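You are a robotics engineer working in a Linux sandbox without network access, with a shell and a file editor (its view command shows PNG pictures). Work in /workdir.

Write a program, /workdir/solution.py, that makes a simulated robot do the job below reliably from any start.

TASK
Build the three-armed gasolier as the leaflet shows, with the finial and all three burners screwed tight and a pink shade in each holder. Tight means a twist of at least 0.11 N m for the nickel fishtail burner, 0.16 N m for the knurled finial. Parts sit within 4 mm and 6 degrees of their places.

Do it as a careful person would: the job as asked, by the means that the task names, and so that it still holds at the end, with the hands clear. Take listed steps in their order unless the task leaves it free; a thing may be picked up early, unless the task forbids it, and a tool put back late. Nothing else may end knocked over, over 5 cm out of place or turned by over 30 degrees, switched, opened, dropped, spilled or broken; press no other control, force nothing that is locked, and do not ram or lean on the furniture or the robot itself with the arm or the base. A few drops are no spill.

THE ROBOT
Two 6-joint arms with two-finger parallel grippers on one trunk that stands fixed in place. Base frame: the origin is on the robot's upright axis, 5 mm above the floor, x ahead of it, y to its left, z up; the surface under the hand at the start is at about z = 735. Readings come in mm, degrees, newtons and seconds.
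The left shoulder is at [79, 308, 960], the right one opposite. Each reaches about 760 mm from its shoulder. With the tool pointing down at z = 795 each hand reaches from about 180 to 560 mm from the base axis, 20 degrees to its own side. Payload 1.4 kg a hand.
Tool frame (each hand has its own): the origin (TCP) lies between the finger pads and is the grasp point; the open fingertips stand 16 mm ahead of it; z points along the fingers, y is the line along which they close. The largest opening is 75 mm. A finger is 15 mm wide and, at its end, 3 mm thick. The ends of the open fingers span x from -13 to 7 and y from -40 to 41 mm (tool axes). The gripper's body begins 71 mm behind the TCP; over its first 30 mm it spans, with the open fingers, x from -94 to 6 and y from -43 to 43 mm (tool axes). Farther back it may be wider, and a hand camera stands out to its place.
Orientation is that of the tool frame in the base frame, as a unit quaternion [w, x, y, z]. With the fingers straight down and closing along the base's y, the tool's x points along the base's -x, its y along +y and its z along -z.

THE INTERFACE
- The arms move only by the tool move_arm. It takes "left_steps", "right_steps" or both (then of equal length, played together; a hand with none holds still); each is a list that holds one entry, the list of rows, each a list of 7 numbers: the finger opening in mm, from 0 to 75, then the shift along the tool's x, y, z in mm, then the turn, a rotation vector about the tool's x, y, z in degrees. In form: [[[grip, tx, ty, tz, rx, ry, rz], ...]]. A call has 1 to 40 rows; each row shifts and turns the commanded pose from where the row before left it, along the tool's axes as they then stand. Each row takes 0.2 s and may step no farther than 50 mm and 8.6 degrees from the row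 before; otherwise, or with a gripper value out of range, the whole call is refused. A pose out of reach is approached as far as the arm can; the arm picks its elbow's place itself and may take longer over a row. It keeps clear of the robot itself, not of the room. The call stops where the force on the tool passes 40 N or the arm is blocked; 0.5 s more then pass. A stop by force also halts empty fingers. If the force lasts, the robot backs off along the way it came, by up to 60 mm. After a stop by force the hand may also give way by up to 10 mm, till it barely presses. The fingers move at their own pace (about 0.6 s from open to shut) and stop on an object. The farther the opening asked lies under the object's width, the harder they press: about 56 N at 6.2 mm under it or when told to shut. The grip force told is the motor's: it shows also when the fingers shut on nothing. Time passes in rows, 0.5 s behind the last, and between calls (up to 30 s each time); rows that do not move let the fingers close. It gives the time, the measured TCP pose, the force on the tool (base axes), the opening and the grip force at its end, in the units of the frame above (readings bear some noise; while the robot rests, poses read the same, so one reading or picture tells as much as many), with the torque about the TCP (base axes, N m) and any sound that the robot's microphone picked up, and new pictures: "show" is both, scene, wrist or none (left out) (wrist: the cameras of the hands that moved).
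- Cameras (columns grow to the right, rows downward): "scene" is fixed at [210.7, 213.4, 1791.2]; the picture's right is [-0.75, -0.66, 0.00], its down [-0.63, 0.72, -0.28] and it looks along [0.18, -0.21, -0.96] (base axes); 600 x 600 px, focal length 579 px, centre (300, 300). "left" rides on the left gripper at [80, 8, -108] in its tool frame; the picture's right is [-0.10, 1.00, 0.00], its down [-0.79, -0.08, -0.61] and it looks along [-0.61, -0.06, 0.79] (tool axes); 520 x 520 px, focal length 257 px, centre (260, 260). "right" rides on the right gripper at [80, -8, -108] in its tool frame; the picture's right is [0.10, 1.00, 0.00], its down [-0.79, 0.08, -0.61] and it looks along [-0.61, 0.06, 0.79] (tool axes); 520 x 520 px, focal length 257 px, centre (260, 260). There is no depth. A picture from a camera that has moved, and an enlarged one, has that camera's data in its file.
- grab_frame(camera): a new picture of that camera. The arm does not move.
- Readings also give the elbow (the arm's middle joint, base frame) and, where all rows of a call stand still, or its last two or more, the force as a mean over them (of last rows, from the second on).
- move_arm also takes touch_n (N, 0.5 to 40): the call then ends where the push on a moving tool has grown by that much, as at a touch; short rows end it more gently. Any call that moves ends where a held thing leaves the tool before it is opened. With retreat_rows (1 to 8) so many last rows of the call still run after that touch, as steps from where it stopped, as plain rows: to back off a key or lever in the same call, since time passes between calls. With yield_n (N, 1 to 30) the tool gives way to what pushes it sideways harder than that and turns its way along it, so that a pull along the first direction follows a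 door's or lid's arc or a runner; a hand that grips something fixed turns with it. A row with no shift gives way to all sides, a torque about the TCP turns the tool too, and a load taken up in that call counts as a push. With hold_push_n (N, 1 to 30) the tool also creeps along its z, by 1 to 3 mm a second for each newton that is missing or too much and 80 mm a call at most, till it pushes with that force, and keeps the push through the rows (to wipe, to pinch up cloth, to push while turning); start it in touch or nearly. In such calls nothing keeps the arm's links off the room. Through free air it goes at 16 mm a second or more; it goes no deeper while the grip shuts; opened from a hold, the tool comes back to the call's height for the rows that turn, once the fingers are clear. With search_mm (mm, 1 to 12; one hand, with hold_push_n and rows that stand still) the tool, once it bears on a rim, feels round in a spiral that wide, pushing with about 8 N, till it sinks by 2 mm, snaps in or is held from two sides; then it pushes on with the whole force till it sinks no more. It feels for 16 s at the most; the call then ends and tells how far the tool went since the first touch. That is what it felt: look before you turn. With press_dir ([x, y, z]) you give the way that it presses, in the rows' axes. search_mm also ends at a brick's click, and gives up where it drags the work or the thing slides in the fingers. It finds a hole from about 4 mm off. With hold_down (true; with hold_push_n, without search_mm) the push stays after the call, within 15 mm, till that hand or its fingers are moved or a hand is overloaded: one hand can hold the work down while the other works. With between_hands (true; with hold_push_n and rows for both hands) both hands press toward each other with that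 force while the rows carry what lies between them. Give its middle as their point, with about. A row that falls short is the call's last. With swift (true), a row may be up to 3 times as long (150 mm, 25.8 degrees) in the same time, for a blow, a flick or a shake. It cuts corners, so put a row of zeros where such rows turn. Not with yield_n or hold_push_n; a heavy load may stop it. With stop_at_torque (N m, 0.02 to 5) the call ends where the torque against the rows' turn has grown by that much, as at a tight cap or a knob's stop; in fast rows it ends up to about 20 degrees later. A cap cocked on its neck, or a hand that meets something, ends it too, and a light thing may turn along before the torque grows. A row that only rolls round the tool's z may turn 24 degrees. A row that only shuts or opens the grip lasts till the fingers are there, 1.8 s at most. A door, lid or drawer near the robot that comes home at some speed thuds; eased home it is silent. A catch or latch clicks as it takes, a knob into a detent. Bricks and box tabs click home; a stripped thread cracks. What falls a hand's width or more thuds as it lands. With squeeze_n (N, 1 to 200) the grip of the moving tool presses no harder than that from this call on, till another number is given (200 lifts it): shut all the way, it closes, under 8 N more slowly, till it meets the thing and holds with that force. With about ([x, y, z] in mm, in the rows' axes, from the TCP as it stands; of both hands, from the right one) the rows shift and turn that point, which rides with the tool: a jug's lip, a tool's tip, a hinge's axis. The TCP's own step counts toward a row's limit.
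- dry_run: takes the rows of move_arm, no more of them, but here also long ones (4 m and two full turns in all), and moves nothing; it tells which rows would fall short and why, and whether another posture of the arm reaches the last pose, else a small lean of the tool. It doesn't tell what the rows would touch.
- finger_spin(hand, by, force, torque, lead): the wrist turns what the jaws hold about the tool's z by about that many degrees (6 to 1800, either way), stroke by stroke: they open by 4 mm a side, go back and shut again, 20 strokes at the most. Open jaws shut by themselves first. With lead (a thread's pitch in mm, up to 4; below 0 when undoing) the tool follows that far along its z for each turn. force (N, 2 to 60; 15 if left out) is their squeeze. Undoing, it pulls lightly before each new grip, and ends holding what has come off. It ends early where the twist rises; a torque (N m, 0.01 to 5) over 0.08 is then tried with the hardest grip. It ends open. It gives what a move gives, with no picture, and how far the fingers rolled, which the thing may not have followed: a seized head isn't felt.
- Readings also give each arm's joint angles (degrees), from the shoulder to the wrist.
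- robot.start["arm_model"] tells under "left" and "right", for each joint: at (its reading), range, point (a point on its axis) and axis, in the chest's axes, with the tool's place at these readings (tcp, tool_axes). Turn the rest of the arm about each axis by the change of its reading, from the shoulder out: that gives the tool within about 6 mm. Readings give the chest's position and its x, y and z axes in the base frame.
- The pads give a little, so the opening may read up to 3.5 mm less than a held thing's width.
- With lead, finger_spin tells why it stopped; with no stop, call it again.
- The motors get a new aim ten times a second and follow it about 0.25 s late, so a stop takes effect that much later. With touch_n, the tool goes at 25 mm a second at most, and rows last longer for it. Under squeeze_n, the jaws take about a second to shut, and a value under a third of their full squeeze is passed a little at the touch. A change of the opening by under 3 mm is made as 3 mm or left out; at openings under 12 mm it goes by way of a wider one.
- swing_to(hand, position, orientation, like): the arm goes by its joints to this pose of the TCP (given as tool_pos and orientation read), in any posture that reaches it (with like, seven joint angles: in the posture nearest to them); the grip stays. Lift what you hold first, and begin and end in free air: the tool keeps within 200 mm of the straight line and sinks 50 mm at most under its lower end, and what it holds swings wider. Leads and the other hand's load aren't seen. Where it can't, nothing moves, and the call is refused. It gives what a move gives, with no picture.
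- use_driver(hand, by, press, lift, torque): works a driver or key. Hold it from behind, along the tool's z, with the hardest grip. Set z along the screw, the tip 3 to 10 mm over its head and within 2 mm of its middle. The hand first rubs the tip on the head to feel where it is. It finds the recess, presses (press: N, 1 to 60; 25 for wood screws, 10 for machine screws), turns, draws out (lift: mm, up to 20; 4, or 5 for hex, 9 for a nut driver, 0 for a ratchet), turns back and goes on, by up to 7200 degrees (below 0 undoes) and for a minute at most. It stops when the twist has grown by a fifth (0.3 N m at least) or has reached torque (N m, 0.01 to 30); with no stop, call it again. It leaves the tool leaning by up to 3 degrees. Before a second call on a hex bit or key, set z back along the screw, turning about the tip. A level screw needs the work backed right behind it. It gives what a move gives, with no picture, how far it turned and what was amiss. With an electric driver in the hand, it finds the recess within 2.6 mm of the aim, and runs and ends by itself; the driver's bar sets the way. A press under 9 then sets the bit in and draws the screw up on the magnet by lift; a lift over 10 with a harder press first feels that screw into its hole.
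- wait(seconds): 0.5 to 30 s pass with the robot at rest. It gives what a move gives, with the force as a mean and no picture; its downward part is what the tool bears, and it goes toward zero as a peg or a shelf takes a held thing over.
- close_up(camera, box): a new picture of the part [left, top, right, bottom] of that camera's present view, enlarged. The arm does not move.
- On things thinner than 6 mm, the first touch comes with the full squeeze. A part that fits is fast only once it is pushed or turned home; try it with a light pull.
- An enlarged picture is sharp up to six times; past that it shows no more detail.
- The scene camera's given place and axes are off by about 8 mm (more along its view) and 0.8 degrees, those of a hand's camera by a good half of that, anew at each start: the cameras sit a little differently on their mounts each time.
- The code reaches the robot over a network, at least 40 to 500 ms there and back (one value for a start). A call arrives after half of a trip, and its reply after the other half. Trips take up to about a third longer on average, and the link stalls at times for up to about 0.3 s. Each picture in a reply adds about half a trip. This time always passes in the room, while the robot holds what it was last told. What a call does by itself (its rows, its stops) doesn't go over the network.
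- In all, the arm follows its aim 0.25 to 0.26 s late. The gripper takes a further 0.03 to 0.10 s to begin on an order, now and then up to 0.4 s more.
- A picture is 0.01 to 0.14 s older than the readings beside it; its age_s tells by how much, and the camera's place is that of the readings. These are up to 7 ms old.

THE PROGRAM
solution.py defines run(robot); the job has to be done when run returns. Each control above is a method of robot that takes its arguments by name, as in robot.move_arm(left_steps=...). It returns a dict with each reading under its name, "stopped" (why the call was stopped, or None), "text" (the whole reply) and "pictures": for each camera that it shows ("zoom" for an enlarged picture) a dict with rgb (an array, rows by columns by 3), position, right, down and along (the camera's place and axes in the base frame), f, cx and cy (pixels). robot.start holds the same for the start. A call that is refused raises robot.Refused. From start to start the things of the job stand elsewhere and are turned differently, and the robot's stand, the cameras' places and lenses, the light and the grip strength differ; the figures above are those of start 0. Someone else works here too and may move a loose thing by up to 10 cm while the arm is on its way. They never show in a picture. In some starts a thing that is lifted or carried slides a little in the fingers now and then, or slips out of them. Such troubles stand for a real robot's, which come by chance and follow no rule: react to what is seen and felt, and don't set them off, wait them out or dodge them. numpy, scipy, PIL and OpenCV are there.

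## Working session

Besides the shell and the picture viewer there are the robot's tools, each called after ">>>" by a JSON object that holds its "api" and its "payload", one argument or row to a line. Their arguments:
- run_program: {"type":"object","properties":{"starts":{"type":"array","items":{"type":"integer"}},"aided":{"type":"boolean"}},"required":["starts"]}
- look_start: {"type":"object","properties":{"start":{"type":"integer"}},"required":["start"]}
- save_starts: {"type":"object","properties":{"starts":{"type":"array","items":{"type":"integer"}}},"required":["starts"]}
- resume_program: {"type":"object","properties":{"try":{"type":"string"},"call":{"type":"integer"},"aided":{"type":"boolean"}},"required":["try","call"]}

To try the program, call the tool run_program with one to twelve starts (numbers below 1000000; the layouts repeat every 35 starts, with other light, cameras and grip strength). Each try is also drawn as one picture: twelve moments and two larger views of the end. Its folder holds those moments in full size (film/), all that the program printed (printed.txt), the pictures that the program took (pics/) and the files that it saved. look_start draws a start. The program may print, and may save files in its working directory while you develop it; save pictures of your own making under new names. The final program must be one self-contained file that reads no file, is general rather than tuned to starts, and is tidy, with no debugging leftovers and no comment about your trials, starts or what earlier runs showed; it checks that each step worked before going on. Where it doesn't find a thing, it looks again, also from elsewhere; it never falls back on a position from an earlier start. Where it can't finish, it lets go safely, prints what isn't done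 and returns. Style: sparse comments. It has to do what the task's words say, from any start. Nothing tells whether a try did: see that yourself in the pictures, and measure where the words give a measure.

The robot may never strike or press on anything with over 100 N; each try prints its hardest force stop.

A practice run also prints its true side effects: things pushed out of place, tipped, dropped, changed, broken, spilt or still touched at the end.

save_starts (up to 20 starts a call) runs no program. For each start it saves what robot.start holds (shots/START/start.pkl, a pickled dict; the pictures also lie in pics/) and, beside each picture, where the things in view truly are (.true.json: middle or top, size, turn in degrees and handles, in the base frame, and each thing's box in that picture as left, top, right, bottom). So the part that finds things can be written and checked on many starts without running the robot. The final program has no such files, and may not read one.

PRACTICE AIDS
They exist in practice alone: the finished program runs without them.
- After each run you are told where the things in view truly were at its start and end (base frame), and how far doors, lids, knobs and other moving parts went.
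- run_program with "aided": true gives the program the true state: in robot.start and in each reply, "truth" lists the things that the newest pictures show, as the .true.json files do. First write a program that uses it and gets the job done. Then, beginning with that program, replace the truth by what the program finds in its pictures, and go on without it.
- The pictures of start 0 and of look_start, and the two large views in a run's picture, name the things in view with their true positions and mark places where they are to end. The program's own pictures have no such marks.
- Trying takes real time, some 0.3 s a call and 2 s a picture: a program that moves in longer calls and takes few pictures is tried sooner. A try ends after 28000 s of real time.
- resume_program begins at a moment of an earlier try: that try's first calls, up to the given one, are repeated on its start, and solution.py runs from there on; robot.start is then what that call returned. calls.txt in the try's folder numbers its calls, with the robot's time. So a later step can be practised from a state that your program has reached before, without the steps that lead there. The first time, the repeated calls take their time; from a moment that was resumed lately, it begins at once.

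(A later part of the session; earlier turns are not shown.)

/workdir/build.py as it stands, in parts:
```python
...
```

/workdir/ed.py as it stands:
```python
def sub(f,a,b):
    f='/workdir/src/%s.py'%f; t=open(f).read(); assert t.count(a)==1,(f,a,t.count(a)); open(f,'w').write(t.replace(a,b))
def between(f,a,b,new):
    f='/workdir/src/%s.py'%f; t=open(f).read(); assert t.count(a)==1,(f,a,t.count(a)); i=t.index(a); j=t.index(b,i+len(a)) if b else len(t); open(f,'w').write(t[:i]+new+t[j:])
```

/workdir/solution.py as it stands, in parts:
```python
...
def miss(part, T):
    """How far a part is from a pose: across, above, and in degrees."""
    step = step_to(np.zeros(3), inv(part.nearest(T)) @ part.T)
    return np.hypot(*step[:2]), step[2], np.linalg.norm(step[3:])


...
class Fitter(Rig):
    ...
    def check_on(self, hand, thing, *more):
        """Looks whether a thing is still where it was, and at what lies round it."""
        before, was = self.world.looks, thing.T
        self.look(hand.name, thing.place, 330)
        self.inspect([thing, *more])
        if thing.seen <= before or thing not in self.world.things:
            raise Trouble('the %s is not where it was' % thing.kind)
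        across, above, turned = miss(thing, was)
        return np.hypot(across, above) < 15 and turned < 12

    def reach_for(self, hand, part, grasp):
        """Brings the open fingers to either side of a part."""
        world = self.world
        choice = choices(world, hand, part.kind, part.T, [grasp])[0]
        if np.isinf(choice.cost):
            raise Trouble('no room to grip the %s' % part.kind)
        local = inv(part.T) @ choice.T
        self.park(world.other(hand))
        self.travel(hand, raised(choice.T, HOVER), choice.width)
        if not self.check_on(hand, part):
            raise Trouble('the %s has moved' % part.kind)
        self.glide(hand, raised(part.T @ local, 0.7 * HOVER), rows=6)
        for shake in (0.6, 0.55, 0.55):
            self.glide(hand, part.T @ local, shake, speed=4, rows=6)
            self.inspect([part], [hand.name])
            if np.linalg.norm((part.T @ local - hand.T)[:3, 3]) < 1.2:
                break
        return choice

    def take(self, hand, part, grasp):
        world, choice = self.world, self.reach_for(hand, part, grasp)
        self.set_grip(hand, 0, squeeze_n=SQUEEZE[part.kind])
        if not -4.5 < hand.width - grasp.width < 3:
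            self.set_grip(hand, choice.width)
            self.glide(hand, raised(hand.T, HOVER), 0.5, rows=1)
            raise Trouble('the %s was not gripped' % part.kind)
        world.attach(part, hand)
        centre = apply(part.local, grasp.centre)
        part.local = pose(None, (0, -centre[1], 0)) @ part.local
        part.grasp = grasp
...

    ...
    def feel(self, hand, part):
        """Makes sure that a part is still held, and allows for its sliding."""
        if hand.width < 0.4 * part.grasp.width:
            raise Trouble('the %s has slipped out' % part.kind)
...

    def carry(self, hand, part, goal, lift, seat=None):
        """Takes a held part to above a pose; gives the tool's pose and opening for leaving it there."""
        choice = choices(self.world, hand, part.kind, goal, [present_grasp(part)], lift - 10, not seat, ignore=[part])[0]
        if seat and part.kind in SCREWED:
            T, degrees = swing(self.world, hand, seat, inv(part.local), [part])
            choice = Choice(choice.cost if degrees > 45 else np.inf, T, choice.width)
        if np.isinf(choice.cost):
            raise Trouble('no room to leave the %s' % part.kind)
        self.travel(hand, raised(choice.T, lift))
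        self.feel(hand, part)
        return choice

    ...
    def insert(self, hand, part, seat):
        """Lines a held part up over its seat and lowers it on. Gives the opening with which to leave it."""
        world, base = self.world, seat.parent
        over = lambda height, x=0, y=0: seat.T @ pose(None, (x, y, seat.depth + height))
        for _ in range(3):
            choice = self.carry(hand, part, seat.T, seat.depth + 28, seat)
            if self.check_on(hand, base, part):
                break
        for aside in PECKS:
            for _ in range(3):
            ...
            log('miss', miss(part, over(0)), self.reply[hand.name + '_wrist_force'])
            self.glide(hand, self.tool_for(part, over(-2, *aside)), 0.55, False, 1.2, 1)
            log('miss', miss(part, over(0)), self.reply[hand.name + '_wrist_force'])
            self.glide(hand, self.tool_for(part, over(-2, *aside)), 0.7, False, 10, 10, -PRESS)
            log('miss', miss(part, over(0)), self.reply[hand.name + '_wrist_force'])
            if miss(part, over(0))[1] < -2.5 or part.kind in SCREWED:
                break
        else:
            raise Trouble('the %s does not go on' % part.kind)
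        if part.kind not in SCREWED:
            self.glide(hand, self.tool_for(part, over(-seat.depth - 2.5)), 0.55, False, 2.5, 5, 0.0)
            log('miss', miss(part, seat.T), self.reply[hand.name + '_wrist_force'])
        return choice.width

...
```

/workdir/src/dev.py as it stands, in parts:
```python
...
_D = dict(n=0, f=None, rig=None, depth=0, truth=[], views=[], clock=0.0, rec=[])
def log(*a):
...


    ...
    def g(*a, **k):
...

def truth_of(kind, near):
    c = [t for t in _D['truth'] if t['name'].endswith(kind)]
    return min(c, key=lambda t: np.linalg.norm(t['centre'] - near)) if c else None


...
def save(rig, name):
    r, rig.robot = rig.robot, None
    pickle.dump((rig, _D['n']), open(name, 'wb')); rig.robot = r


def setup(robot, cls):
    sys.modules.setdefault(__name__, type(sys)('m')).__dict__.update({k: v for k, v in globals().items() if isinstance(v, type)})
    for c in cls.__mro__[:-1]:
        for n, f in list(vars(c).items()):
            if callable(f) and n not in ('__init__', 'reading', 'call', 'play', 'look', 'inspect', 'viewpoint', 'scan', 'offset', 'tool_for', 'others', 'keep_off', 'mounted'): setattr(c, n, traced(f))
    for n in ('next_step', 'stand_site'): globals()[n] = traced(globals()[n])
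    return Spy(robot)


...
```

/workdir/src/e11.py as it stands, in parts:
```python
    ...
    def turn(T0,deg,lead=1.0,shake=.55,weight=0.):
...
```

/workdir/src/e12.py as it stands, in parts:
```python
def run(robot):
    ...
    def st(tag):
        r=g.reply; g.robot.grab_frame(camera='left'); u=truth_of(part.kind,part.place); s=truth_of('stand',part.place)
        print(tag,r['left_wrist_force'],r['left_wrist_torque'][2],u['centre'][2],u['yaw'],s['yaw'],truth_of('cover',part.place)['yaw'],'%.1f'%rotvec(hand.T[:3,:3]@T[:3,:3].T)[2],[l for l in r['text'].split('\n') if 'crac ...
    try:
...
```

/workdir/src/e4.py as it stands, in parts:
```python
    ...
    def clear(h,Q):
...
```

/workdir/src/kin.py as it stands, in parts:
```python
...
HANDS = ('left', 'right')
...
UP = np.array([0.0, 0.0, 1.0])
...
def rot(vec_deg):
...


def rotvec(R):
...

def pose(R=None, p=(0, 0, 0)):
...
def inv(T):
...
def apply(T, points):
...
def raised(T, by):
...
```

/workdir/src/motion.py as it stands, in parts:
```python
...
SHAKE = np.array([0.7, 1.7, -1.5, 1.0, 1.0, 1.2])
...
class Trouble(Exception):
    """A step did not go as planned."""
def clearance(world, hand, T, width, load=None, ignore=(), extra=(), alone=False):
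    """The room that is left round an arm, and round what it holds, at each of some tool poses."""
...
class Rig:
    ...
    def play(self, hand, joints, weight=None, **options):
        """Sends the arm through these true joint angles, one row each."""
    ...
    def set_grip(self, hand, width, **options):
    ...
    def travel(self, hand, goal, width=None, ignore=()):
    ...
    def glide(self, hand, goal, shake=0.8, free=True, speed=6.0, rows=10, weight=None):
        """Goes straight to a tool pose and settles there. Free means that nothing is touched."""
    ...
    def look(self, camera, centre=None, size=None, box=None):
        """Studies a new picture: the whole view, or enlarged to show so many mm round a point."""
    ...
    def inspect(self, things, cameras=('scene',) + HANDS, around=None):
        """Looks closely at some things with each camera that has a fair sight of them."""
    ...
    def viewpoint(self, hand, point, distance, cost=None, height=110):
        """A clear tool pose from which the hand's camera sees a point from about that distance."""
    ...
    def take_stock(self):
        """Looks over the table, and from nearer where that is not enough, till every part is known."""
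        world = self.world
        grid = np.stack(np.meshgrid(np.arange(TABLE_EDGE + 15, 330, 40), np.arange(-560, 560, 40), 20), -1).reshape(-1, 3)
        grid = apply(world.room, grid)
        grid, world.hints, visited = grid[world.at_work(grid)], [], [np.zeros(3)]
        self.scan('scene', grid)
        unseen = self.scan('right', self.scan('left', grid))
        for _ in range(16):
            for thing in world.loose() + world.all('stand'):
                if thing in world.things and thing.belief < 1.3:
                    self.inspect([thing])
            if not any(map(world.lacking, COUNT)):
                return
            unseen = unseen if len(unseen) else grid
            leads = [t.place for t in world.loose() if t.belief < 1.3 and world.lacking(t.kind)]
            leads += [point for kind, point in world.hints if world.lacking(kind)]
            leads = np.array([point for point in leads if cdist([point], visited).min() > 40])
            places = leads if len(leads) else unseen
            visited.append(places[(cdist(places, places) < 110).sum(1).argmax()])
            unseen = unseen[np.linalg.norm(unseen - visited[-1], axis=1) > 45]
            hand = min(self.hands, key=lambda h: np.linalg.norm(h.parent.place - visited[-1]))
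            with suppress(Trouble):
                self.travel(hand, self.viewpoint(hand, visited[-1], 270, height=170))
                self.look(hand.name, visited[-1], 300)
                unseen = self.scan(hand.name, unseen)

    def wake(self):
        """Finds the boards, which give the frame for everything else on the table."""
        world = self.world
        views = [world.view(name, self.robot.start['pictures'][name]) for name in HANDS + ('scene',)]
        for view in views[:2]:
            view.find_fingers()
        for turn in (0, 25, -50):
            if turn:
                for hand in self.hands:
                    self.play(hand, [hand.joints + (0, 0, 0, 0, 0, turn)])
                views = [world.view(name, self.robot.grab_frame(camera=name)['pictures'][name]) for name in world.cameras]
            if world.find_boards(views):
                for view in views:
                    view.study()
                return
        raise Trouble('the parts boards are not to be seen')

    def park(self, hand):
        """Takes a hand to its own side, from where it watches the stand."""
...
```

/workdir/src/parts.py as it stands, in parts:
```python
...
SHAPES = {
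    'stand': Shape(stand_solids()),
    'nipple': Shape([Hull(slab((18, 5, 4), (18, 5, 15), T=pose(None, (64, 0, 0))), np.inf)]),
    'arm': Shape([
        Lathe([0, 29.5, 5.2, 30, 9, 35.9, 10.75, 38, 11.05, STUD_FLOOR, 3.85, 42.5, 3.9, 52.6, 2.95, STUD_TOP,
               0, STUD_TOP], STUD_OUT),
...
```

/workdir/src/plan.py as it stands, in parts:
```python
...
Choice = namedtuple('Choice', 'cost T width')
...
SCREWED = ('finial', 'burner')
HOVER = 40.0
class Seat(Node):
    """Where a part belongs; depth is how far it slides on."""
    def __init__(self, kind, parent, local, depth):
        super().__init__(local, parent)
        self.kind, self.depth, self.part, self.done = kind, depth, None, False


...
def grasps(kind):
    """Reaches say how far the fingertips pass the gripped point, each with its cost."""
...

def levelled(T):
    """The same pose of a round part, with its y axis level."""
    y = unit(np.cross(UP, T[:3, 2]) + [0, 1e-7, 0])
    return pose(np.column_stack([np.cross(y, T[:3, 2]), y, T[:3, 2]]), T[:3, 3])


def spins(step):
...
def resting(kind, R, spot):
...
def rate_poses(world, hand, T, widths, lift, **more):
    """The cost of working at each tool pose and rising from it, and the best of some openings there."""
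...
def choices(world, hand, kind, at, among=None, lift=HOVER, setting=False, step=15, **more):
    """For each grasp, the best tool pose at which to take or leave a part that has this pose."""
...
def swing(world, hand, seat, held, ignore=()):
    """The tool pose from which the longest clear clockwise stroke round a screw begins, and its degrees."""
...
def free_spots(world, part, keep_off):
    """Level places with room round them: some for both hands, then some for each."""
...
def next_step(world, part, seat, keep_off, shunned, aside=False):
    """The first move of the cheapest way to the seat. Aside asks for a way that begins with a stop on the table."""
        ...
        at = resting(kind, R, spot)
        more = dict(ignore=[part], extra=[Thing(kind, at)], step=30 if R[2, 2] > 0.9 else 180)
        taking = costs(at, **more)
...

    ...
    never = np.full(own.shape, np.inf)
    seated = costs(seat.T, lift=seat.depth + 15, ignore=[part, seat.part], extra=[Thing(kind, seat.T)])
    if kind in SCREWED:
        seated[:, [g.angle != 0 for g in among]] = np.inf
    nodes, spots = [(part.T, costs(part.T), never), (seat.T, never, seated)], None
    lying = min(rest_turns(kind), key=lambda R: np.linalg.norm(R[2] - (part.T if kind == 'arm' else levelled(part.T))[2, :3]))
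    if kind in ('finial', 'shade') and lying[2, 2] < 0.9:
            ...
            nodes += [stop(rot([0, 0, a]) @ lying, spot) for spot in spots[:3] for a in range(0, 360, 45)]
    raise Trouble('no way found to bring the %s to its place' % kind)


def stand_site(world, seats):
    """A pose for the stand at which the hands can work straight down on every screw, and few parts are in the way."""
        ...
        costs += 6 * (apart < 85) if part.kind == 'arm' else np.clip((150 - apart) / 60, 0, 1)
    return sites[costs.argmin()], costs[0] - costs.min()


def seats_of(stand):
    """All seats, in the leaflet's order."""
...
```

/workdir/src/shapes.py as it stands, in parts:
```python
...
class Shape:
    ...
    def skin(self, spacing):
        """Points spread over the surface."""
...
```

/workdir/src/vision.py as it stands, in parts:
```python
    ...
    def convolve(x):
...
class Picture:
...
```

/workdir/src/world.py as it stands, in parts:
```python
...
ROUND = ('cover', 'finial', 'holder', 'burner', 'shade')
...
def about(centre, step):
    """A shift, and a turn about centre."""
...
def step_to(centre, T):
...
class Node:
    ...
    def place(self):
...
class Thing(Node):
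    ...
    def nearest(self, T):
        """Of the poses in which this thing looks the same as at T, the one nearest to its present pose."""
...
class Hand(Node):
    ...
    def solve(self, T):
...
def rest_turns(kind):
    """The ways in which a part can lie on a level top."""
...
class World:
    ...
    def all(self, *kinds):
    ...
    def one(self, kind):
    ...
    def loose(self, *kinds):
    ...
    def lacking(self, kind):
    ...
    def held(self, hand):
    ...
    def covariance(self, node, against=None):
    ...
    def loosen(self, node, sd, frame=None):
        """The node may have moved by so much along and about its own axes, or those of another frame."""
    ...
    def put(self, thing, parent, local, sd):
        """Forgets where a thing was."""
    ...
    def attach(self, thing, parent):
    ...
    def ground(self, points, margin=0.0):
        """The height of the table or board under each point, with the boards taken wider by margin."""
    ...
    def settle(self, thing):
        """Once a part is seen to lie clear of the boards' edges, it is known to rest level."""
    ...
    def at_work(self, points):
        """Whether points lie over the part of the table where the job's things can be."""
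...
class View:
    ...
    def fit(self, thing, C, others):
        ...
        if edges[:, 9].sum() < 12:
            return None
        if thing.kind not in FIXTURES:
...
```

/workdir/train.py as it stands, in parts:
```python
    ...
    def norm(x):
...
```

```bash
cd /workdir && cat > src/skills.py <<'E'


# ---- Handling the parts.

SQUEEZE = {'stand': 200, 'arm': 200, 'cover': 200, 'finial': 200, 'holder': 40, 'burner': 200, 'shade': 30}
STAND_WEIGHT, PRESS = 11.0, 2.5
PECKS = [(0, 0), (0, 0), (1.2, 0), (-0.6, 1), (-0.6, -1), (0, 0), (-1.8, 0), (0.9, 1.6), (0.9, -1.6)]
LEAD, TIGHT = {'finial': 1.0, 'burner': 1.25}, {'finial': 0.16, 'burner': 0.11}


def miss(part, T):
    """How far a part is from a pose: across, above, and in degrees."""
    step = step_to(np.zeros(3), inv(part.nearest(T)) @ part.T)
    return np.array([np.hypot(*step[:2]), step[2], np.linalg.norm(step[3:])])


def present_grasp(part):
    T = inv(part.local)
    if part.kind in ROUND:
        T = pose(rot([0, 0, np.degrees(np.arctan2(T[0, 1], T[1, 1]))])) @ T
    return part.grasp._replace(T=T)


def screwed(seat, T, degrees):
    return seat.T @ pose(rot([0, 0, -degrees]), -degrees / 360 * LEAD[seat.kind] * UP) @ inv(seat.T) @ T


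class Fitter(Rig):
    def tool_for(self, part, T):
        return part.nearest(T) @ inv(part.local)

    def check_on(self, hand, thing, *more):
        """Looks whether a thing is still where it was, and at what lies round it."""
        before, was = self.world.looks, thing.T
        self.look(hand.name, thing.place, 330)
        self.inspect([thing, *more])
        if thing.seen <= before or thing not in self.world.things:
            thing.missed, thing.belief = self.world.looks, thing.belief - 0.8
            raise Trouble('the %s is not where it was' % thing.kind)
        across, above, turned = miss(thing, was)
        return np.hypot(across, above) < 15 and turned < 12

    def reach_for(self, hand, part, T, width):
        """Brings the open fingers to either side of a part."""
        world, local = self.world, inv(part.T) @ T
        self.park(world.other(hand))
        self.travel(hand, raised(T, HOVER), width)
        if not self.check_on(hand, part):
            raise Trouble('the %s has moved' % part.kind)
        if clearance(world, hand, np.array([raised(part.T @ local, z) for z in (0, 15)]), width, alone=True).min() < -1.5:
            raise Trouble('no room to grip the %s' % part.kind)
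        self.glide(hand, raised(part.T @ local, 0.7 * HOVER), rows=6)
        for shake in (0.6, 0.65, 0.65):
            self.glide(hand, part.T @ local, shake, speed=4, rows=7)
            self.inspect([part], [hand.name])
            off = np.linalg.norm((part.T @ local - hand.T)[:3, 3])
            if off > 12 or part not in world.things:
                raise Trouble('the %s has moved' % part.kind)
            if off < 1.3:
                break

    def take(self, hand, part, grasp, choice):
        world = self.world
        self.reach_for(hand, part, choice.T, choice.width)
        self.set_grip(hand, 0, squeeze_n=SQUEEZE[part.kind])
        if not -4.5 < hand.width - grasp.width < 3:
            self.set_grip(hand, choice.width)
            world.loosen(part, (3, 3, 3, 8, 8, 8))
            raise Trouble('the %s was not gripped' % part.kind)
        world.attach(part, hand)
        centre = apply(part.local, grasp.centre)
        part.local, part.grasp = pose(None, (0, -centre[1], 0)) @ part.local, grasp
        world.loosen(part, (0.7, 0.5, 0.7, 1.5, 1.5, 1.5), hand.T @ pose(None, centre))

    def rise(self, hand, by=HOVER):
        self.glide(hand, raised(hand.T, by), 0.5, speed=4, rows=1, weight=0.0)

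    def pick(self, hand, part, grasp):
        self.take(hand, part, grasp, choices(self.world, hand, part.kind, part.T, [grasp])[0])
        self.rise(hand)
        self.feel(hand, part)
        self.inspect([part])

    def feel(self, hand, part):
        """Makes sure that a part is still held, and allows for its sliding."""
        if hand.width < 0.25 * part.grasp.width:
            raise Trouble('the %s has slipped out' % part.kind)
        self.world.loosen(part, (0.25, 0.05, 0.25, 0.2, 0.5, 0.2), hand.T @ pose(None, (0, 0, 9)))

    def room_for(self, hand, part, goal, lift=HOVER, seat=None):
        """The tool's pose and opening for leaving a held part at a pose."""
        choice = choices(self.world, hand, part.kind, goal, [present_grasp(part)], lift - 10, not seat, ignore=[part])[0]
        if seat and part.kind in SCREWED:
            T, degrees = swing(self.world, hand, seat, inv(part.local), [part])
            choice = Choice(0 if degrees > 45 else np.inf, T, choice.width)
        return choice

    def carry(self, hand, part, goal, lift=HOVER, seat=None):
        choice = self.room_for(hand, part, goal, lift, seat)
        if np.isinf(choice.cost):
            raise Trouble('no room to leave the %s' % part.kind)
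        self.travel(hand, raised(choice.T, lift))
        self.feel(hand, part)
        return choice

    def let_go(self, hand, part, width, parent=None):
        self.world.attach(part, parent)
        self.world.loosen(part, (1, 1, 1.5, 2, 2, 2))
        self.set_grip(hand, width)

    def set_down(self, hand, part, goal):
        world = self.world
        choice = self.carry(hand, part, goal)
        self.look(hand.name, goal[:3, 3], 330)
        self.inspect([part])
        corners = apply(choice.T @ part.local, part.shape.corners)
        T = raised(choice.T, world.ground(goal[None, :3, 3])[0] - corners[:, 2].min())
        if clearance(world, hand, raised(T, 3)[None], hand.width, part, alone=True)[0] < 0:
            raise Trouble('no room to leave the %s' % part.kind)
        self.glide(hand, raised(T, 10), rows=6)
        self.glide(hand, raised(T, -1.5), 0.5, False, 2, 5)
        self.set_grip(hand, hand.width + 6)
        self.let_go(hand, part, choice.width)
        self.rise(hand)
        world.put(part, None, part.nearest(goal), (4, 4, 2, 4, 4, 4))
        part.searches = 0
        self.check_on(hand, part)

    def insert(self, hand, part, seat):
        """Lines a held part up over its seat and lowers it on. Gives the opening with which to leave it."""
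        base = seat.parent
        over = lambda height, x=0, y=0: seat.T @ pose(None, (x, y, seat.depth + height))
        for _ in range(3):
            choice = self.carry(hand, part, seat.T, seat.clear + 25, seat)
            if self.check_on(hand, base, part):
                break
        for aside in PECKS:
            for _ in range(3):
                self.glide(hand, self.tool_for(part, over(6)), rows=6, weight=0.0)
                self.feel(hand, part)
                self.inspect([part, base], around=over(0)[:3, 3])
                across, _, turned = miss(part, over(6))
                log('miss', miss(part, over(0)), np.sqrt(np.diag(self.world.covariance(part, base))))
                if across < 2.5 and turned < 2:
                    break
                if np.isinf(self.room_for(hand, part, seat.T, 25, seat).cost):
                    raise Trouble('the %s has slid in the fingers' % part.kind)
            self.settle(hand, self.tool_for(part, over(3, *aside)))
            self.glide(hand, self.tool_for(part, over(-2, *aside)), 0.55, False, 1.2, 1)
            self.glide(hand, self.tool_for(part, over(-2, *aside)), 0.7, False, 10, 10, -PRESS)
            log('peck', miss(part, over(0)), self.reply[hand.name + '_wrist_force'])
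            if miss(part, over(0))[1] < -2.5:
                break
        else:
            raise Trouble('the %s does not go on' % part.kind)
        depth = 8 if part.kind in SCREWED else seat.depth + 2.5
        self.glide(hand, self.tool_for(part, over(-depth)), 0.6, False, 2.5, 6, 0.0)
        log('home', miss(part, seat.T), self.reply[hand.name + '_wrist_force'])
        return choice.width

    def roll(self, hand, seat, start, degrees, shake=0.55, weight=0.0):
        """Turns the tool clockwise round a screw, following its thread."""
        T = np.array([screwed(seat, start, a) for a in np.linspace(0, degrees, int(abs(degrees) / (8 - 2 * shake)) + 2)])
        size = np.r_[np.full(len(T) - 1, shake), 0] * (-1.0) ** np.arange(len(T))
        self.play(hand, hand.solve(T)[0] + np.outer(size, SHAKE), weight)

    def start_thread(self, hand, part, seat):
        start = self.tool_for(part, seat.T @ pose(None, miss(part, seat.T)[1] * UP))
        degrees = swing(self.world, hand, seat, inv(part.local), [part])[1]
        self.roll(hand, seat, start, max(degrees - 10, 0), weight=-PRESS)
        self.let_go(hand, part, part.grasp.width + 12, seat.parent)

    def regrip(self, hand, seat, squeeze):
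        """Opens, rolls back and grips the screwed part again. Gives the tool's pose and the stroke's length."""
        world, part, grasp = self.world, seat.part, screw_grasp(seat.kind)
        self.set_grip(hand, grasp.width + 12)
        world.loosen(part, (0.1, 0.1, 0.7, 0.3, 0.3, 0))
        self.inspect([part, seat.parent], HANDS, part.place)
        across, above, turned = miss(part, seat.T)
        log('stroke', miss(part, seat.T), truth_of(part.kind, part.place))
        if across > 3 or turned > 9 or above > seat.depth or part.seen < world.looks - 5:
            raise Trouble('the %s is not on its thread' % part.kind)
        T, degrees = swing(world, hand, seat, raised(grasp.T, max(above, 0)), [part])
        if degrees < 30:
            raise Trouble('no room to turn the %s' % part.kind)
        back = (rotvec(T[:3, :3].T @ hand.T[:3, :3])[2] + 60) % 360 - 60
        self.roll(hand, seat, screwed(seat, raised(T, 1), back), -back, 0.3)
        self.glide(hand, T, 0.7, rows=6)
        self.set_grip(hand, 0, squeeze_n=squeeze)
        if abs(hand.width - grasp.width) > 3.5:
            raise Trouble('the %s was not gripped' % part.kind)
        return T, degrees

    def screw(self, hand, seat):
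        """Runs a part down with a grip that slips before it can turn the stand, then tightens it by degrees."""
        part, base, tight, heights, twists = seat.part, self.world.one('stand'), TIGHT[seat.kind], [], []
        for _ in range(30):
            T, degrees = self.regrip(hand, seat, 22)
            self.roll(hand, seat, T, degrees)
            heights.append(miss(part, seat.T)[1])
            if heights[-1] < degrees / 360 * LEAD[seat.kind] or len(heights) > 3 and heights[-4] - heights[-1] < degrees / 360:
                break
        if heights[-1] > 2.5:
            raise Trouble('the %s does not run down its thread' % part.kind)
        for _ in range(5):
            T, degrees = self.regrip(hand, seat, 200)
            was = base.T
            for angle in np.arange(11, degrees, 11):
                self.glide(hand, screwed(seat, T, angle), 0.6, False, 12, 6)
                twists.append(seat.T[:3, 2] @ self.reply[hand.name + '_wrist_torque'])
                felt = np.convolve(twists, np.ones(3) / 3)[:len(twists)]
                if felt[-1] > 0.6 * tight:
                    self.inspect([base], [hand.name])
                log('twist', twists[-1].round(2), miss(base, was), truth_of(part.kind, part.place))
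                if felt[-1] > 1.45 * tight or (felt > tight).sum() > 5 or felt.max() > tight and miss(base, was)[2] > 4:
                    return self.set_grip(hand, hand.width + 14)
        raise Trouble('the %s does not get tight' % part.kind)

    def move_stand(self, site):
        world, stand = self.world, self.world.one('stand')
        T = np.array([stand.T @ turn @ g.T for g in grasps('stand') for turn in spins(15)])
        shift = step_to(np.zeros(3), inv(stand.T) @ site)
        stops = [stand.T @ about(np.zeros(3), share * shift) @ inv(stand.T) for share in (0.5, 1)]
        costs = np.array([rate_poses(world, hand, T, [30], HOVER)[0]
                          + sum(rate_poses(world, hand, stop @ T, [30], HOVER, ignore=[stand])[0] for stop in stops)
                          for hand in self.hands])
        if np.isinf(costs.min()):
            raise Trouble('no room to grip the stand')
        hand = self.hands[costs.min(1).argmin()]
        self.take(hand, stand, grasps('stand')[0], Choice(0, T[costs.min(0).argmin()], 30))
        self.glide(hand, self.tool_for(stand, raised(stand.T, 5)), 0.6, False, 1, 8, STAND_WEIGHT)
        self.glide(hand, self.tool_for(stand, raised(site, 5)), 0.6, False, 5, 4)
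        log('stand', miss(stand, site), self.reply[hand.name + '_wrist_force'], truth_of('stand', stand.place))
        self.glide(hand, self.tool_for(stand, raised(site, -1)), 0.6, False, 1, 8, 0.0)
        self.let_go(hand, stand, 30)
        self.rise(hand)
        self.check_on(hand, stand)
E
cat > src/task.py <<'E'


# ---- The job.

class Job(Fitter):
    def __init__(self, robot):
        super().__init__(robot)
        self.seats, self.shunned, self.site, self.ready = [], [], None, False

    def ghosts(self, seats):
        """The parts of these seats, as they will stand."""
        shift = self.site @ inv(self.world.one('stand').T)
        return [Thing(seat.kind, shift @ seat.T) for seat in seats] + [Thing('stand', self.site)]

    def seat_for(self, part):
        return next((s for s in self.seats if s.kind == part.kind and not s.part), None)

    def plan(self, part, seat=None):
        """The next move of a part toward a seat; without one, to a free spot."""
        seat, aside = seat or self.seat_for(part), not seat
        return seat and next_step(self.world, part, seat, self.ghosts(self.seats), self.shunned, aside)

    def in_the_way(self, part):
        """Whether a part lies on the stand's way, or could not be taken once the gasolier has grown."""
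        world, stand = self.world, self.world.one('stand')
        apart = cdist(apply(part.T, part.shape.skin(10))[:, :2], np.linspace(stand.place, self.site[:3, 3], 20)[:, :2])
        if apart.min() < 88 and miss(stand, self.site)[[0, 2]].max() > 10:
            return True
        if part.kind == 'arm' or apart[:, -1].min() > 190 or not self.seat_for(part):
            return False
        later = copy(world)
        last = max(i for i, seat in enumerate(self.seats) if seat.kind == part.kind)
        later.things = [t for t in world.things if t.kind not in ('stand', 'nipple')] + self.ghosts(self.seats[:last])
        seat = Seat(part.kind, None, self.ghosts(self.seats)[last].T, self.seats[last].depth)
        return apart[:, -1].min() < 122 or not next_step(later, part, seat, self.ghosts(self.seats), [])

    def prepare(self):
        """Stands the stand within easy reach, with room round it."""
        world, stand = self.world, self.world.one('stand')
        if self.site is None:
            self.site = stand.T if any(seat.part for seat in self.seats) else stand_site(world, self.seats)
        for part in sorted(world.loose(), key=lambda part: -part.place[2]):
            step = self.in_the_way(part) and self.plan(part)
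            if step:
                return self.move(part, step)
        if miss(stand, self.site)[[0, 2]].max() > 14:
            self.move_stand(stand.nearest(self.site))
        self.site, self.ready = stand.T, True

    def move(self, part, step, seat=None):
        hand = step.hand
        self.shunned.append((hand, id(step.grasp)))
        self.pick(hand, part, step.grasp)
        if not step.last:
            return self.set_down(hand, part, step.goal)
        width = self.insert(hand, part, seat)
        if part.kind in SCREWED:
            self.start_thread(hand, part, seat)
            self.mount(seat, part)
            return self.tighten(seat, hand)
        self.let_go(hand, part, width, seat.parent)
        self.mount(seat, part)
        self.rise(hand)
        seat.done = self.verify(seat)

    def mount(self, seat, part):
        """Notes which part is on a seat, or that none is. Further seats ride on it."""
        for other in self.seats:
            if other.parent is (seat.part or seat):
                other.parent = part or seat
        seat.part, seat.done = part, False

    def tighten(self, seat, hand=None):
        if not hand:
            part, grasp = seat.part, screw_grasp(seat.kind)
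            swings = {h: swing(self.world, h, seat, raised(grasp.T, miss(part, seat.T)[1]), [part]) for h in self.hands}
            hand = max(swings, key=lambda h: swings[h][1])
            self.reach_for(hand, part, swings[hand][0], grasp.width + 12)
        self.screw(hand, seat)
        self.rise(hand)
        seat.done = self.verify(seat)

    def verify(self, seat):
        """Looks whether a seat's part sits as it should. One that does not counts as loose again."""
        world, part, before = self.world, seat.part, self.world.looks
        self.inspect([part, seat.parent], around=part.place)
        for hand in sorted(self.hands, key=lambda h: np.linalg.norm(h.place - part.place)):
            if part.seen <= before or (abs(miss(part, seat.T)) > (2, 2, 4)).any():
                with suppress(Trouble):
                    self.travel(hand, self.viewpoint(hand, part.place, 220))
                    self.inspect([part, seat.parent], around=part.place)
        across, above, turned = miss(part, seat.T)
        log('SEATED', part.kind, miss(part, seat.T), part.seen > before, truth_of(part.kind, part.place))
        there = part.seen > min(before, part.missed) and across < 3 and turned < 5.5
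        if there and abs(above) < 3:
            return True
        if not (there and part.kind in SCREWED) and not any(s.part for s in self.seats if s.parent is part):
            self.mount(seat, None)
            self.lose(part)
        return False

    def lose(self, part):
        """Lets a part count as loose, and doubtful till it is seen again."""
        self.world.attach(part, None)
        self.world.loosen(part, (2, 2, 2, 5, 5, 5))
        part.belief, part.searches, part.best_scale = 0.9, 0, 0.0

    def work_on(self, seat):
        """Does the next thing that brings a seat nearer to being done."""
        world = self.world
        stand = world.one('stand')
        if world.lacking(seat.kind) or stand.missed > stand.seen:
            self.take_stock()
        if self.ready and miss(stand, self.site)[0] > 20:
            self.site, self.ready = None, False
        if not self.ready:
            return self.prepare()
        if seat.part:
            seat.done = self.verify(seat) and seat.kind not in SCREWED
            return seat.part and not seat.done and self.tighten(seat)
        parts = sorted(world.loose(seat.kind), key=lambda part: np.linalg.norm(part.place - seat.place) - 200 * part.belief)
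        for part in parts:
            step = self.plan(part, seat)
            if step:
                return self.move(part, step, seat)
        for other in sorted(world.loose(), key=lambda t: np.linalg.norm(t.place - parts[0].place)) if parts else ():
            step = np.linalg.norm(other.place - parts[0].place) < 130 and self.plan(other)
            if step:
                return self.move(other, step)
        raise Trouble('no %s can be %s' % (seat.kind, 'reached' if parts else 'found'))

    def put_aside(self, hand, part):
        up = part.T[2, :3] if part.kind == 'arm' else levelled(part.T)[2, :3]
        for R in sorted(rest_turns(part.kind), key=lambda R: np.linalg.norm(R[2] - up) - 0.9 * R[2, 2]):
            for spot in free_spots(self.world, part, self.ghosts(self.seats)):
                goals = [resting(part.kind, turn[:3, :3] @ R, spot) for turn in spins(45)]
                costs = [self.room_for(hand, part, goal).cost for goal in goals]
                if np.isfinite(min(costs)):
                    return self.set_down(hand, part, goals[np.argmin(costs)])
        raise Trouble('no place to put the %s down' % part.kind)

    def free_hand(self, hand):
        """Leaves what a hand still holds on the table, and takes the hand clear."""
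        world, part = self.world, self.world.held(hand)
        if part:
            self.set_grip(hand, 0)
            if part.kind != 'stand' and hand.width > 2:
                self.rise(hand, 30)
                self.inspect([part])
                return self.put_aside(hand, part)
            self.lose(part)
            world.hints.append((part.kind, np.r_[part.place[:2], world.level + 15]))
        if hand.grip == 0:
            self.set_grip(hand, hand.width + 12)
        if clearance(world, hand, hand.T[None], hand.width)[0] < 12:
            self.rise(hand)
        if part:
            self.look(hand.name)

    def recover(self):
        for hand in self.hands:
            for _ in range(4):
                with suppress(Trouble):
                    self.free_hand(hand)
                    break

    def review(self):
        for hand in self.hands:
            self.park(hand)
        for seat in self.seats[::-1]:
            seat.done = self.verify(seat)

    def build(self):
        self.wake()
        self.take_stock()
        if not self.world.one('stand'):
            raise Trouble('the stand is not to be seen')
        self.seats = seats_of(self.world.one('stand'))
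        while not all(seat.done for seat in self.seats):
            seat = next(seat for seat in self.seats if not seat.done)
            seat.tries += 1
            if seat.tries > 24:
                raise Trouble('the %s could not be fitted' % seat.kind)
            save(self, 's%d.pkl' % _D['n'])
            try:
                self.work_on(seat)
                self.shunned *= not seat.done
                if all(seat.done for seat in self.seats):
                    self.review()
            except Trouble as trouble:
                print('Trying again: %s.' % trouble)
                self.recover()


def run(robot):
    job = Job(robot)
    try:
        job.build()
        print('The gasolier is built.')
    except Trouble as trouble:
        print('Giving up: %s. Not done: %s.' % (trouble, ', '.join(s.kind for s in job.seats if not s.done) or 'everything'))
        for hand in job.hands if job.seats else ():
            with suppress(Trouble):
                job.free_hand(hand)
                job.park(hand)
E
python - <<'E'
from ed import *
sub('plan',"""        self.kind, self.depth, self.part, self.done = kind, depth, None, False""","""        self.kind, self.depth, self.part, self.done, self.tries = kind, depth, None, False, 0
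        self.clear = SHAPES['burner'].high[2] if kind == 'shade' else depth""")
sub('plan',"lift=seat.depth + 15, ignore=[part, seat.part]","lift=seat.clear + 15, ignore=[part, seat.part]")
sub('plan',"""    raise Trouble('no way found to bring the %s to its place' % kind)""","    return None")
sub('plan',"return sites[costs.argmin()], costs[0] - costs.min()","return sites[costs.argmin()]")
sub('plan',"def levelled(T):","""def screw_grasp(kind):
    return next(g for g in grasps(kind) if g.angle == 0)


def levelled(T):""")
sub('plan',"""        seated[:, [g.angle != 0 for g in among]] = np.inf
""","""        strokes = np.array([[swing(world, hand, seat, screw_grasp(kind).T, [part])[1]] for hand in hands])
        seated += np.where((strokes > 55) & [g.angle == 0 for g in among], 2 - strokes / 110, np.inf)
""")
sub('motion',"grid, world.hints, visited = grid[world.at_work(grid)], [], [np.zeros(3)]","grid, world.hints, visited = grid[world.at_work(grid)], world.hints[-3:], [np.zeros(3)]")
sub('dev',"def truth_of(kind, near):\n    c = [t for t in _D['truth'] if t['name'].endswith(kind)]\n    return min(c, key=lambda t: np.linalg.norm(t['centre'] - near)) if c else None",
"""class _Tr(dict):
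    def __repr__(s): return '<%.0f %.0f %.0f y%.0f t%.0f>' % (*s['centre'], s['yaw'], s['tilt'])


def truth_of(kind, near):
    c = [t for t in _D['truth'] if t['name'].endswith(kind) and np.linalg.norm(t['centre'] - near) < 60]
    return _Tr(min(c, key=lambda t: np.linalg.norm(t['centre'] - near))) if c else None""")
sub('dev',"'keep_off', 'mounted')","'ghosts', 'seat_for', 'plan', 'in_the_way', 'room_for', 'mount', 'work_on', 'build')")
sub('dev',"pickle.dump((rig, _D['n']), open(name, 'wb')); rig.robot = r","L = rig.__dict__.pop('lenses', None); rig.lenses = {k: Picture(np.zeros((p.size, 1, 3), 'u1'), p.f, p.centre) for k, p in L.items()}\n    pickle.dump((rig, _D['n']), open(name, 'wb')); rig.robot = r")
E
cat > src/full.py <<'E'


_run = run
def run(robot):
    try: _run(setup(robot, Job))
    except Exception: log(traceback.format_exc()); print('EXC', traceback.format_exc()[-400:])
    log('cpu', time.process_time())
E
cat > l.sh <<'E'
# l.sh RUN [width]: condensed log
grep -vE "^ *[0-9]+ +[0-9]+ +(\. |glide|set_grip|feel|travel|park|check_on|-> True|reach_for|take |carry|-> \([0-9[]|next_step|pick |let_go|set_down|insert |-> [0-9]|rise|settle|roll|regrip|verify|start_thread|tighten|screw|-> \((left|right)|free_hand|recover|off )" runs/$1/log.txt | sed -E 's/np.float64\(([-0-9]*\.[0-9]?)[0-9e-]*\)/\1/g; s/ +/ /g; s/\. / /g; s/\.\]/]/g' | uniq | cut -c1-${2:-150}
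E
python build.py dev full
```

```text
(no output)
```

>>> {"api": "run_program", "payload": {
  "starts": [4,0],
  "aided": true
}}

```text
start 4: the program ran to its end; ended at 354 s after 192 calls; force stops 0; side effects: none; picture: runs/024_start4/film.png
truly, at the start (base frame, mm): gasolier stand middle [439.0, 176.0, 799.0], turned -89.0 degrees; scroll arm middle [231.0, 556.0, 764.0], turned -98.0 degrees; pierced glass holder middle [233.0, -39.0, 749.0], turned 33.0 degrees; pink tulip shade middle [308.0, 167.0, 767.0], turned 23.0 degrees; scroll arm middle [217.0, 200.0, 758.0], turned -91.0 degrees; pierced glass holder middle [511.0, -316.0, 740.0], turned 29.0 degrees; pink tulip shade middle [463.0, 23.0, 776.0], turned 71.0 degrees; scroll arm middle [409.0, 282.0, 758.0], turned 168.0 degrees; pierced glass holder middle [319.0, 41.0, 745.0], turned -144.0 degrees; pink tulip shade middle [479.0, -95.0, 776.0], turned -118.0 degrees; bronze hub cover middle [433.0, 380.0, 749.0], turned -70.0 degrees; nickel fishtail burner middle [556.0, -202.0, 742.0], turned -144.0 degrees; nickel fishtail burner middle [369.0, -111.0, 760.0], turned -88.0 degrees; nickel fishtail burner middle [506.0, -243.0, 751.0], turned 175.0 degrees; knurled finial middle [372.0, 567.0, 754.0], turned -160.0 degrees; gasolier glass parts board middle [384.0, -111.0, 737.0], turned -88.0 degrees
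truly, at the end (base frame, mm): gasolier stand middle [366.0, 145.0, 799.0], turned -91.0 degrees; scroll arm middle [322.0, 90.0, 827.0], turned -121.0 degrees; pink tulip shade middle [343.0, 415.0, 776.0], turned 69.0 degrees; pierced glass holder middle [511.0, -316.0, 740.0], turned 29.0 degrees; pink tulip shade middle [463.0, 23.0, 776.0], turned 71.0 degrees; scroll arm middle [324.0, 202.0, 827.0], turned 119.0 degrees; pierced glass holder middle [321.0, -40.0, 749.0], turned -9.0 degrees; pink tulip shade middle [479.0, -95.0, 776.0], turned -118.0 degrees; bronze hub cover middle [433.0, 380.0, 749.0], turned -70.0 degrees; nickel fishtail burner middle [369.0, -111.0, 760.0], turned -88.0 degrees; nickel fishtail burner middle [579.0, -311.0, 742.0], turned 131.0 degrees; knurled finial middle [372.0, 567.0, 754.0], turned -160.0 degrees; gasolier arm parts board middle [368.0, 459.0, 746.0], turned -88.0 degrees; gasolier glass parts board middle [384.0, -111.0, 737.0], turned -88.0 degrees
Trying again: no arm can be reached.
Trying again: no arm can be reached.
Trying again: no arm can be reached.
Trying again: no arm can be reached.
Trying again: no arm can be reached.
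Trying again: no arm can be reached.
Trying again: no arm can be reached.
Trying again: no arm can be reached.
Trying again: no arm can be reached.
Trying again: no arm can be reached.
Trying again: no arm can be reached.
Trying again: no arm can be reached.
Trying again: no arm can be reached.
Trying again: no arm can be reached.
Trying again: no arm can be reached.
Trying again: no arm can be reached.
Trying again: no arm can be reached.
Trying again: no arm can be reached.
Trying again: no arm can be reached.
Trying again: no arm can be reached.
Trying again: no arm can be reached.
Trying again: no arm can be reached.
Trying again: no arm can be reached.
Trying again: no arm can be reached.
Giving up: the arm could not be fitted. Not done: arm, cover, finial, holder, holder, holder, burner, burner, burner, shade, shade, shade.

start 0: the program ran to its end; ended at 2338 s after 1115 calls; force stops 0; side effects: none; picture: runs/024_start0/film.png
truly, at the start (base frame, mm): gasolier stand middle [506.0, 28.0, 802.0], turned -92.0 degrees; scroll arm middle [402.0, 94.0, 761.0], turned 80.0 degrees; pierced glass holder middle [277.0, -170.0, 752.0], turned -116.0 degrees; pink tulip shade middle [356.0, -33.0, 769.0], turned -58.0 degrees; scroll arm middle [417.0, 322.0, 770.0], turned -94.0 degrees; pierced glass holder middle [433.0, -151.0, 752.0], turned 115.0 degrees; pink tulip shade middle [620.0, -269.0, 764.0], turned 89.0 degrees; scroll arm middle [487.0, 318.0, 770.0], turned -94.0 degrees; pierced glass holder middle [300.0, -444.0, 743.0], turned -166.0 degrees; pink tulip shade middle [522.0, -142.0, 779.0], turned 114.0 degrees; bronze hub cover middle [540.0, 227.0, 752.0], turned -167.0 degrees; nickel fishtail burner middle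 [292.0, 117.0, 745.0], turned 145.0 degrees; nickel fishtail burner middle [388.0, -251.0, 763.0], turned -94.0 degrees; nickel fishtail burner middle [473.0, -54.0, 745.0], turned 167.0 degrees; knurled finial middle [589.0, 120.0, 747.0], turned -179.0 degrees; gasolier glass parts board middle [403.0, -252.0, 740.0], turned -94.0 degrees
truly, at the end (base frame, mm): gasolier stand middle [368.0, -30.0, 802.0], turned -89.0 degrees; scroll arm middle [422.0, -29.0, 830.0], turned 1.0 degrees; pierced glass holder middle [463.0, -28.0, 852.0], turned -88.0 degrees; pink tulip shade middle [358.0, -199.0, 779.0], turned 162.0 degrees; scroll arm middle [323.0, 25.0, 831.0], turned 123.0 degrees; pierced glass holder middle [300.0, 59.0, 852.0], turned 106.0 degrees; pink tulip shade middle [620.0, -269.0, 764.0], turned 89.0 degrees; scroll arm middle [326.0, -87.0, 830.0], turned -119.0 degrees; pierced glass holder middle [306.0, -123.0, 852.0], turned 156.0 degrees; pink tulip shade middle [384.0, -344.0, 779.0], turned 107.0 degrees; bronze hub cover middle [357.0, -30.0, 850.0], turned -79.0 degrees; nickel fishtail burner middle [292.0, 117.0, 745.0], turned 145.0 degrees; nickel fishtail burner middle [388.0, -251.0, 763.0], turned -94.0 degrees; nickel fishtail burner middle [379.0, 135.0, 754.0], turned -140.0 degrees; knurled finial middle [358.0, -30.0, 874.0], turned 177.0 degrees; gasolier arm parts board middle [441.0, 316.0, 749.0], turned -94.0 degrees
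Trying again: the arm does not go on.
Trying again: the cover has moved.
Trying again: the finial does not run down its thread.
Trying again: stopped in row 17 (left hand): the held thing left the tool; the commanded pose is now the measured one.
Trying again: the arm is not where it was.
Trying again: no clear way for the right hand.
Trying again: no clear way for the right hand.
Trying again: the arm is not where it was.
Trying again: the arm is not where it was.
Trying again: the arm is not where it was.
Trying again: the arm is not where it was.
Trying again: no clear way for the right hand.
Trying again: the arm is not where it was.
Trying again: the arm is not where it was.
Trying again: the arm is not where it was.
Trying again: the arm is not where it was.
Trying again: no burner can be reached.
Trying again: no burner can be reached.
Trying again: no burner can be reached.
Trying again: no burner can be reached.
Trying again: no burner can be reached.
Trying again: no burner can be reached.
Trying again: no burner can be reached.
Trying again: no burner can be reached.
Trying again: no burner can be reached.
Trying again: no burner can be reached.
Trying again: no burner can be reached.
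Trying again: no burner can be reached.
Trying again: no burner can be reached.
Trying again: no burner can be reached.
Trying again: no burner can be reached.
Trying again: no burner can be reached.
Trying again: no burner can be reached.
Trying again: no burner can be reached.
Trying again: no burner can be reached.
Trying again: no burner can be reached.
Trying again: no burner can be reached.
Trying again: no burner can be reached.
Giving up: the burner could not be fitted. Not done: burner, burner, burner, shade, shade, shade.
```

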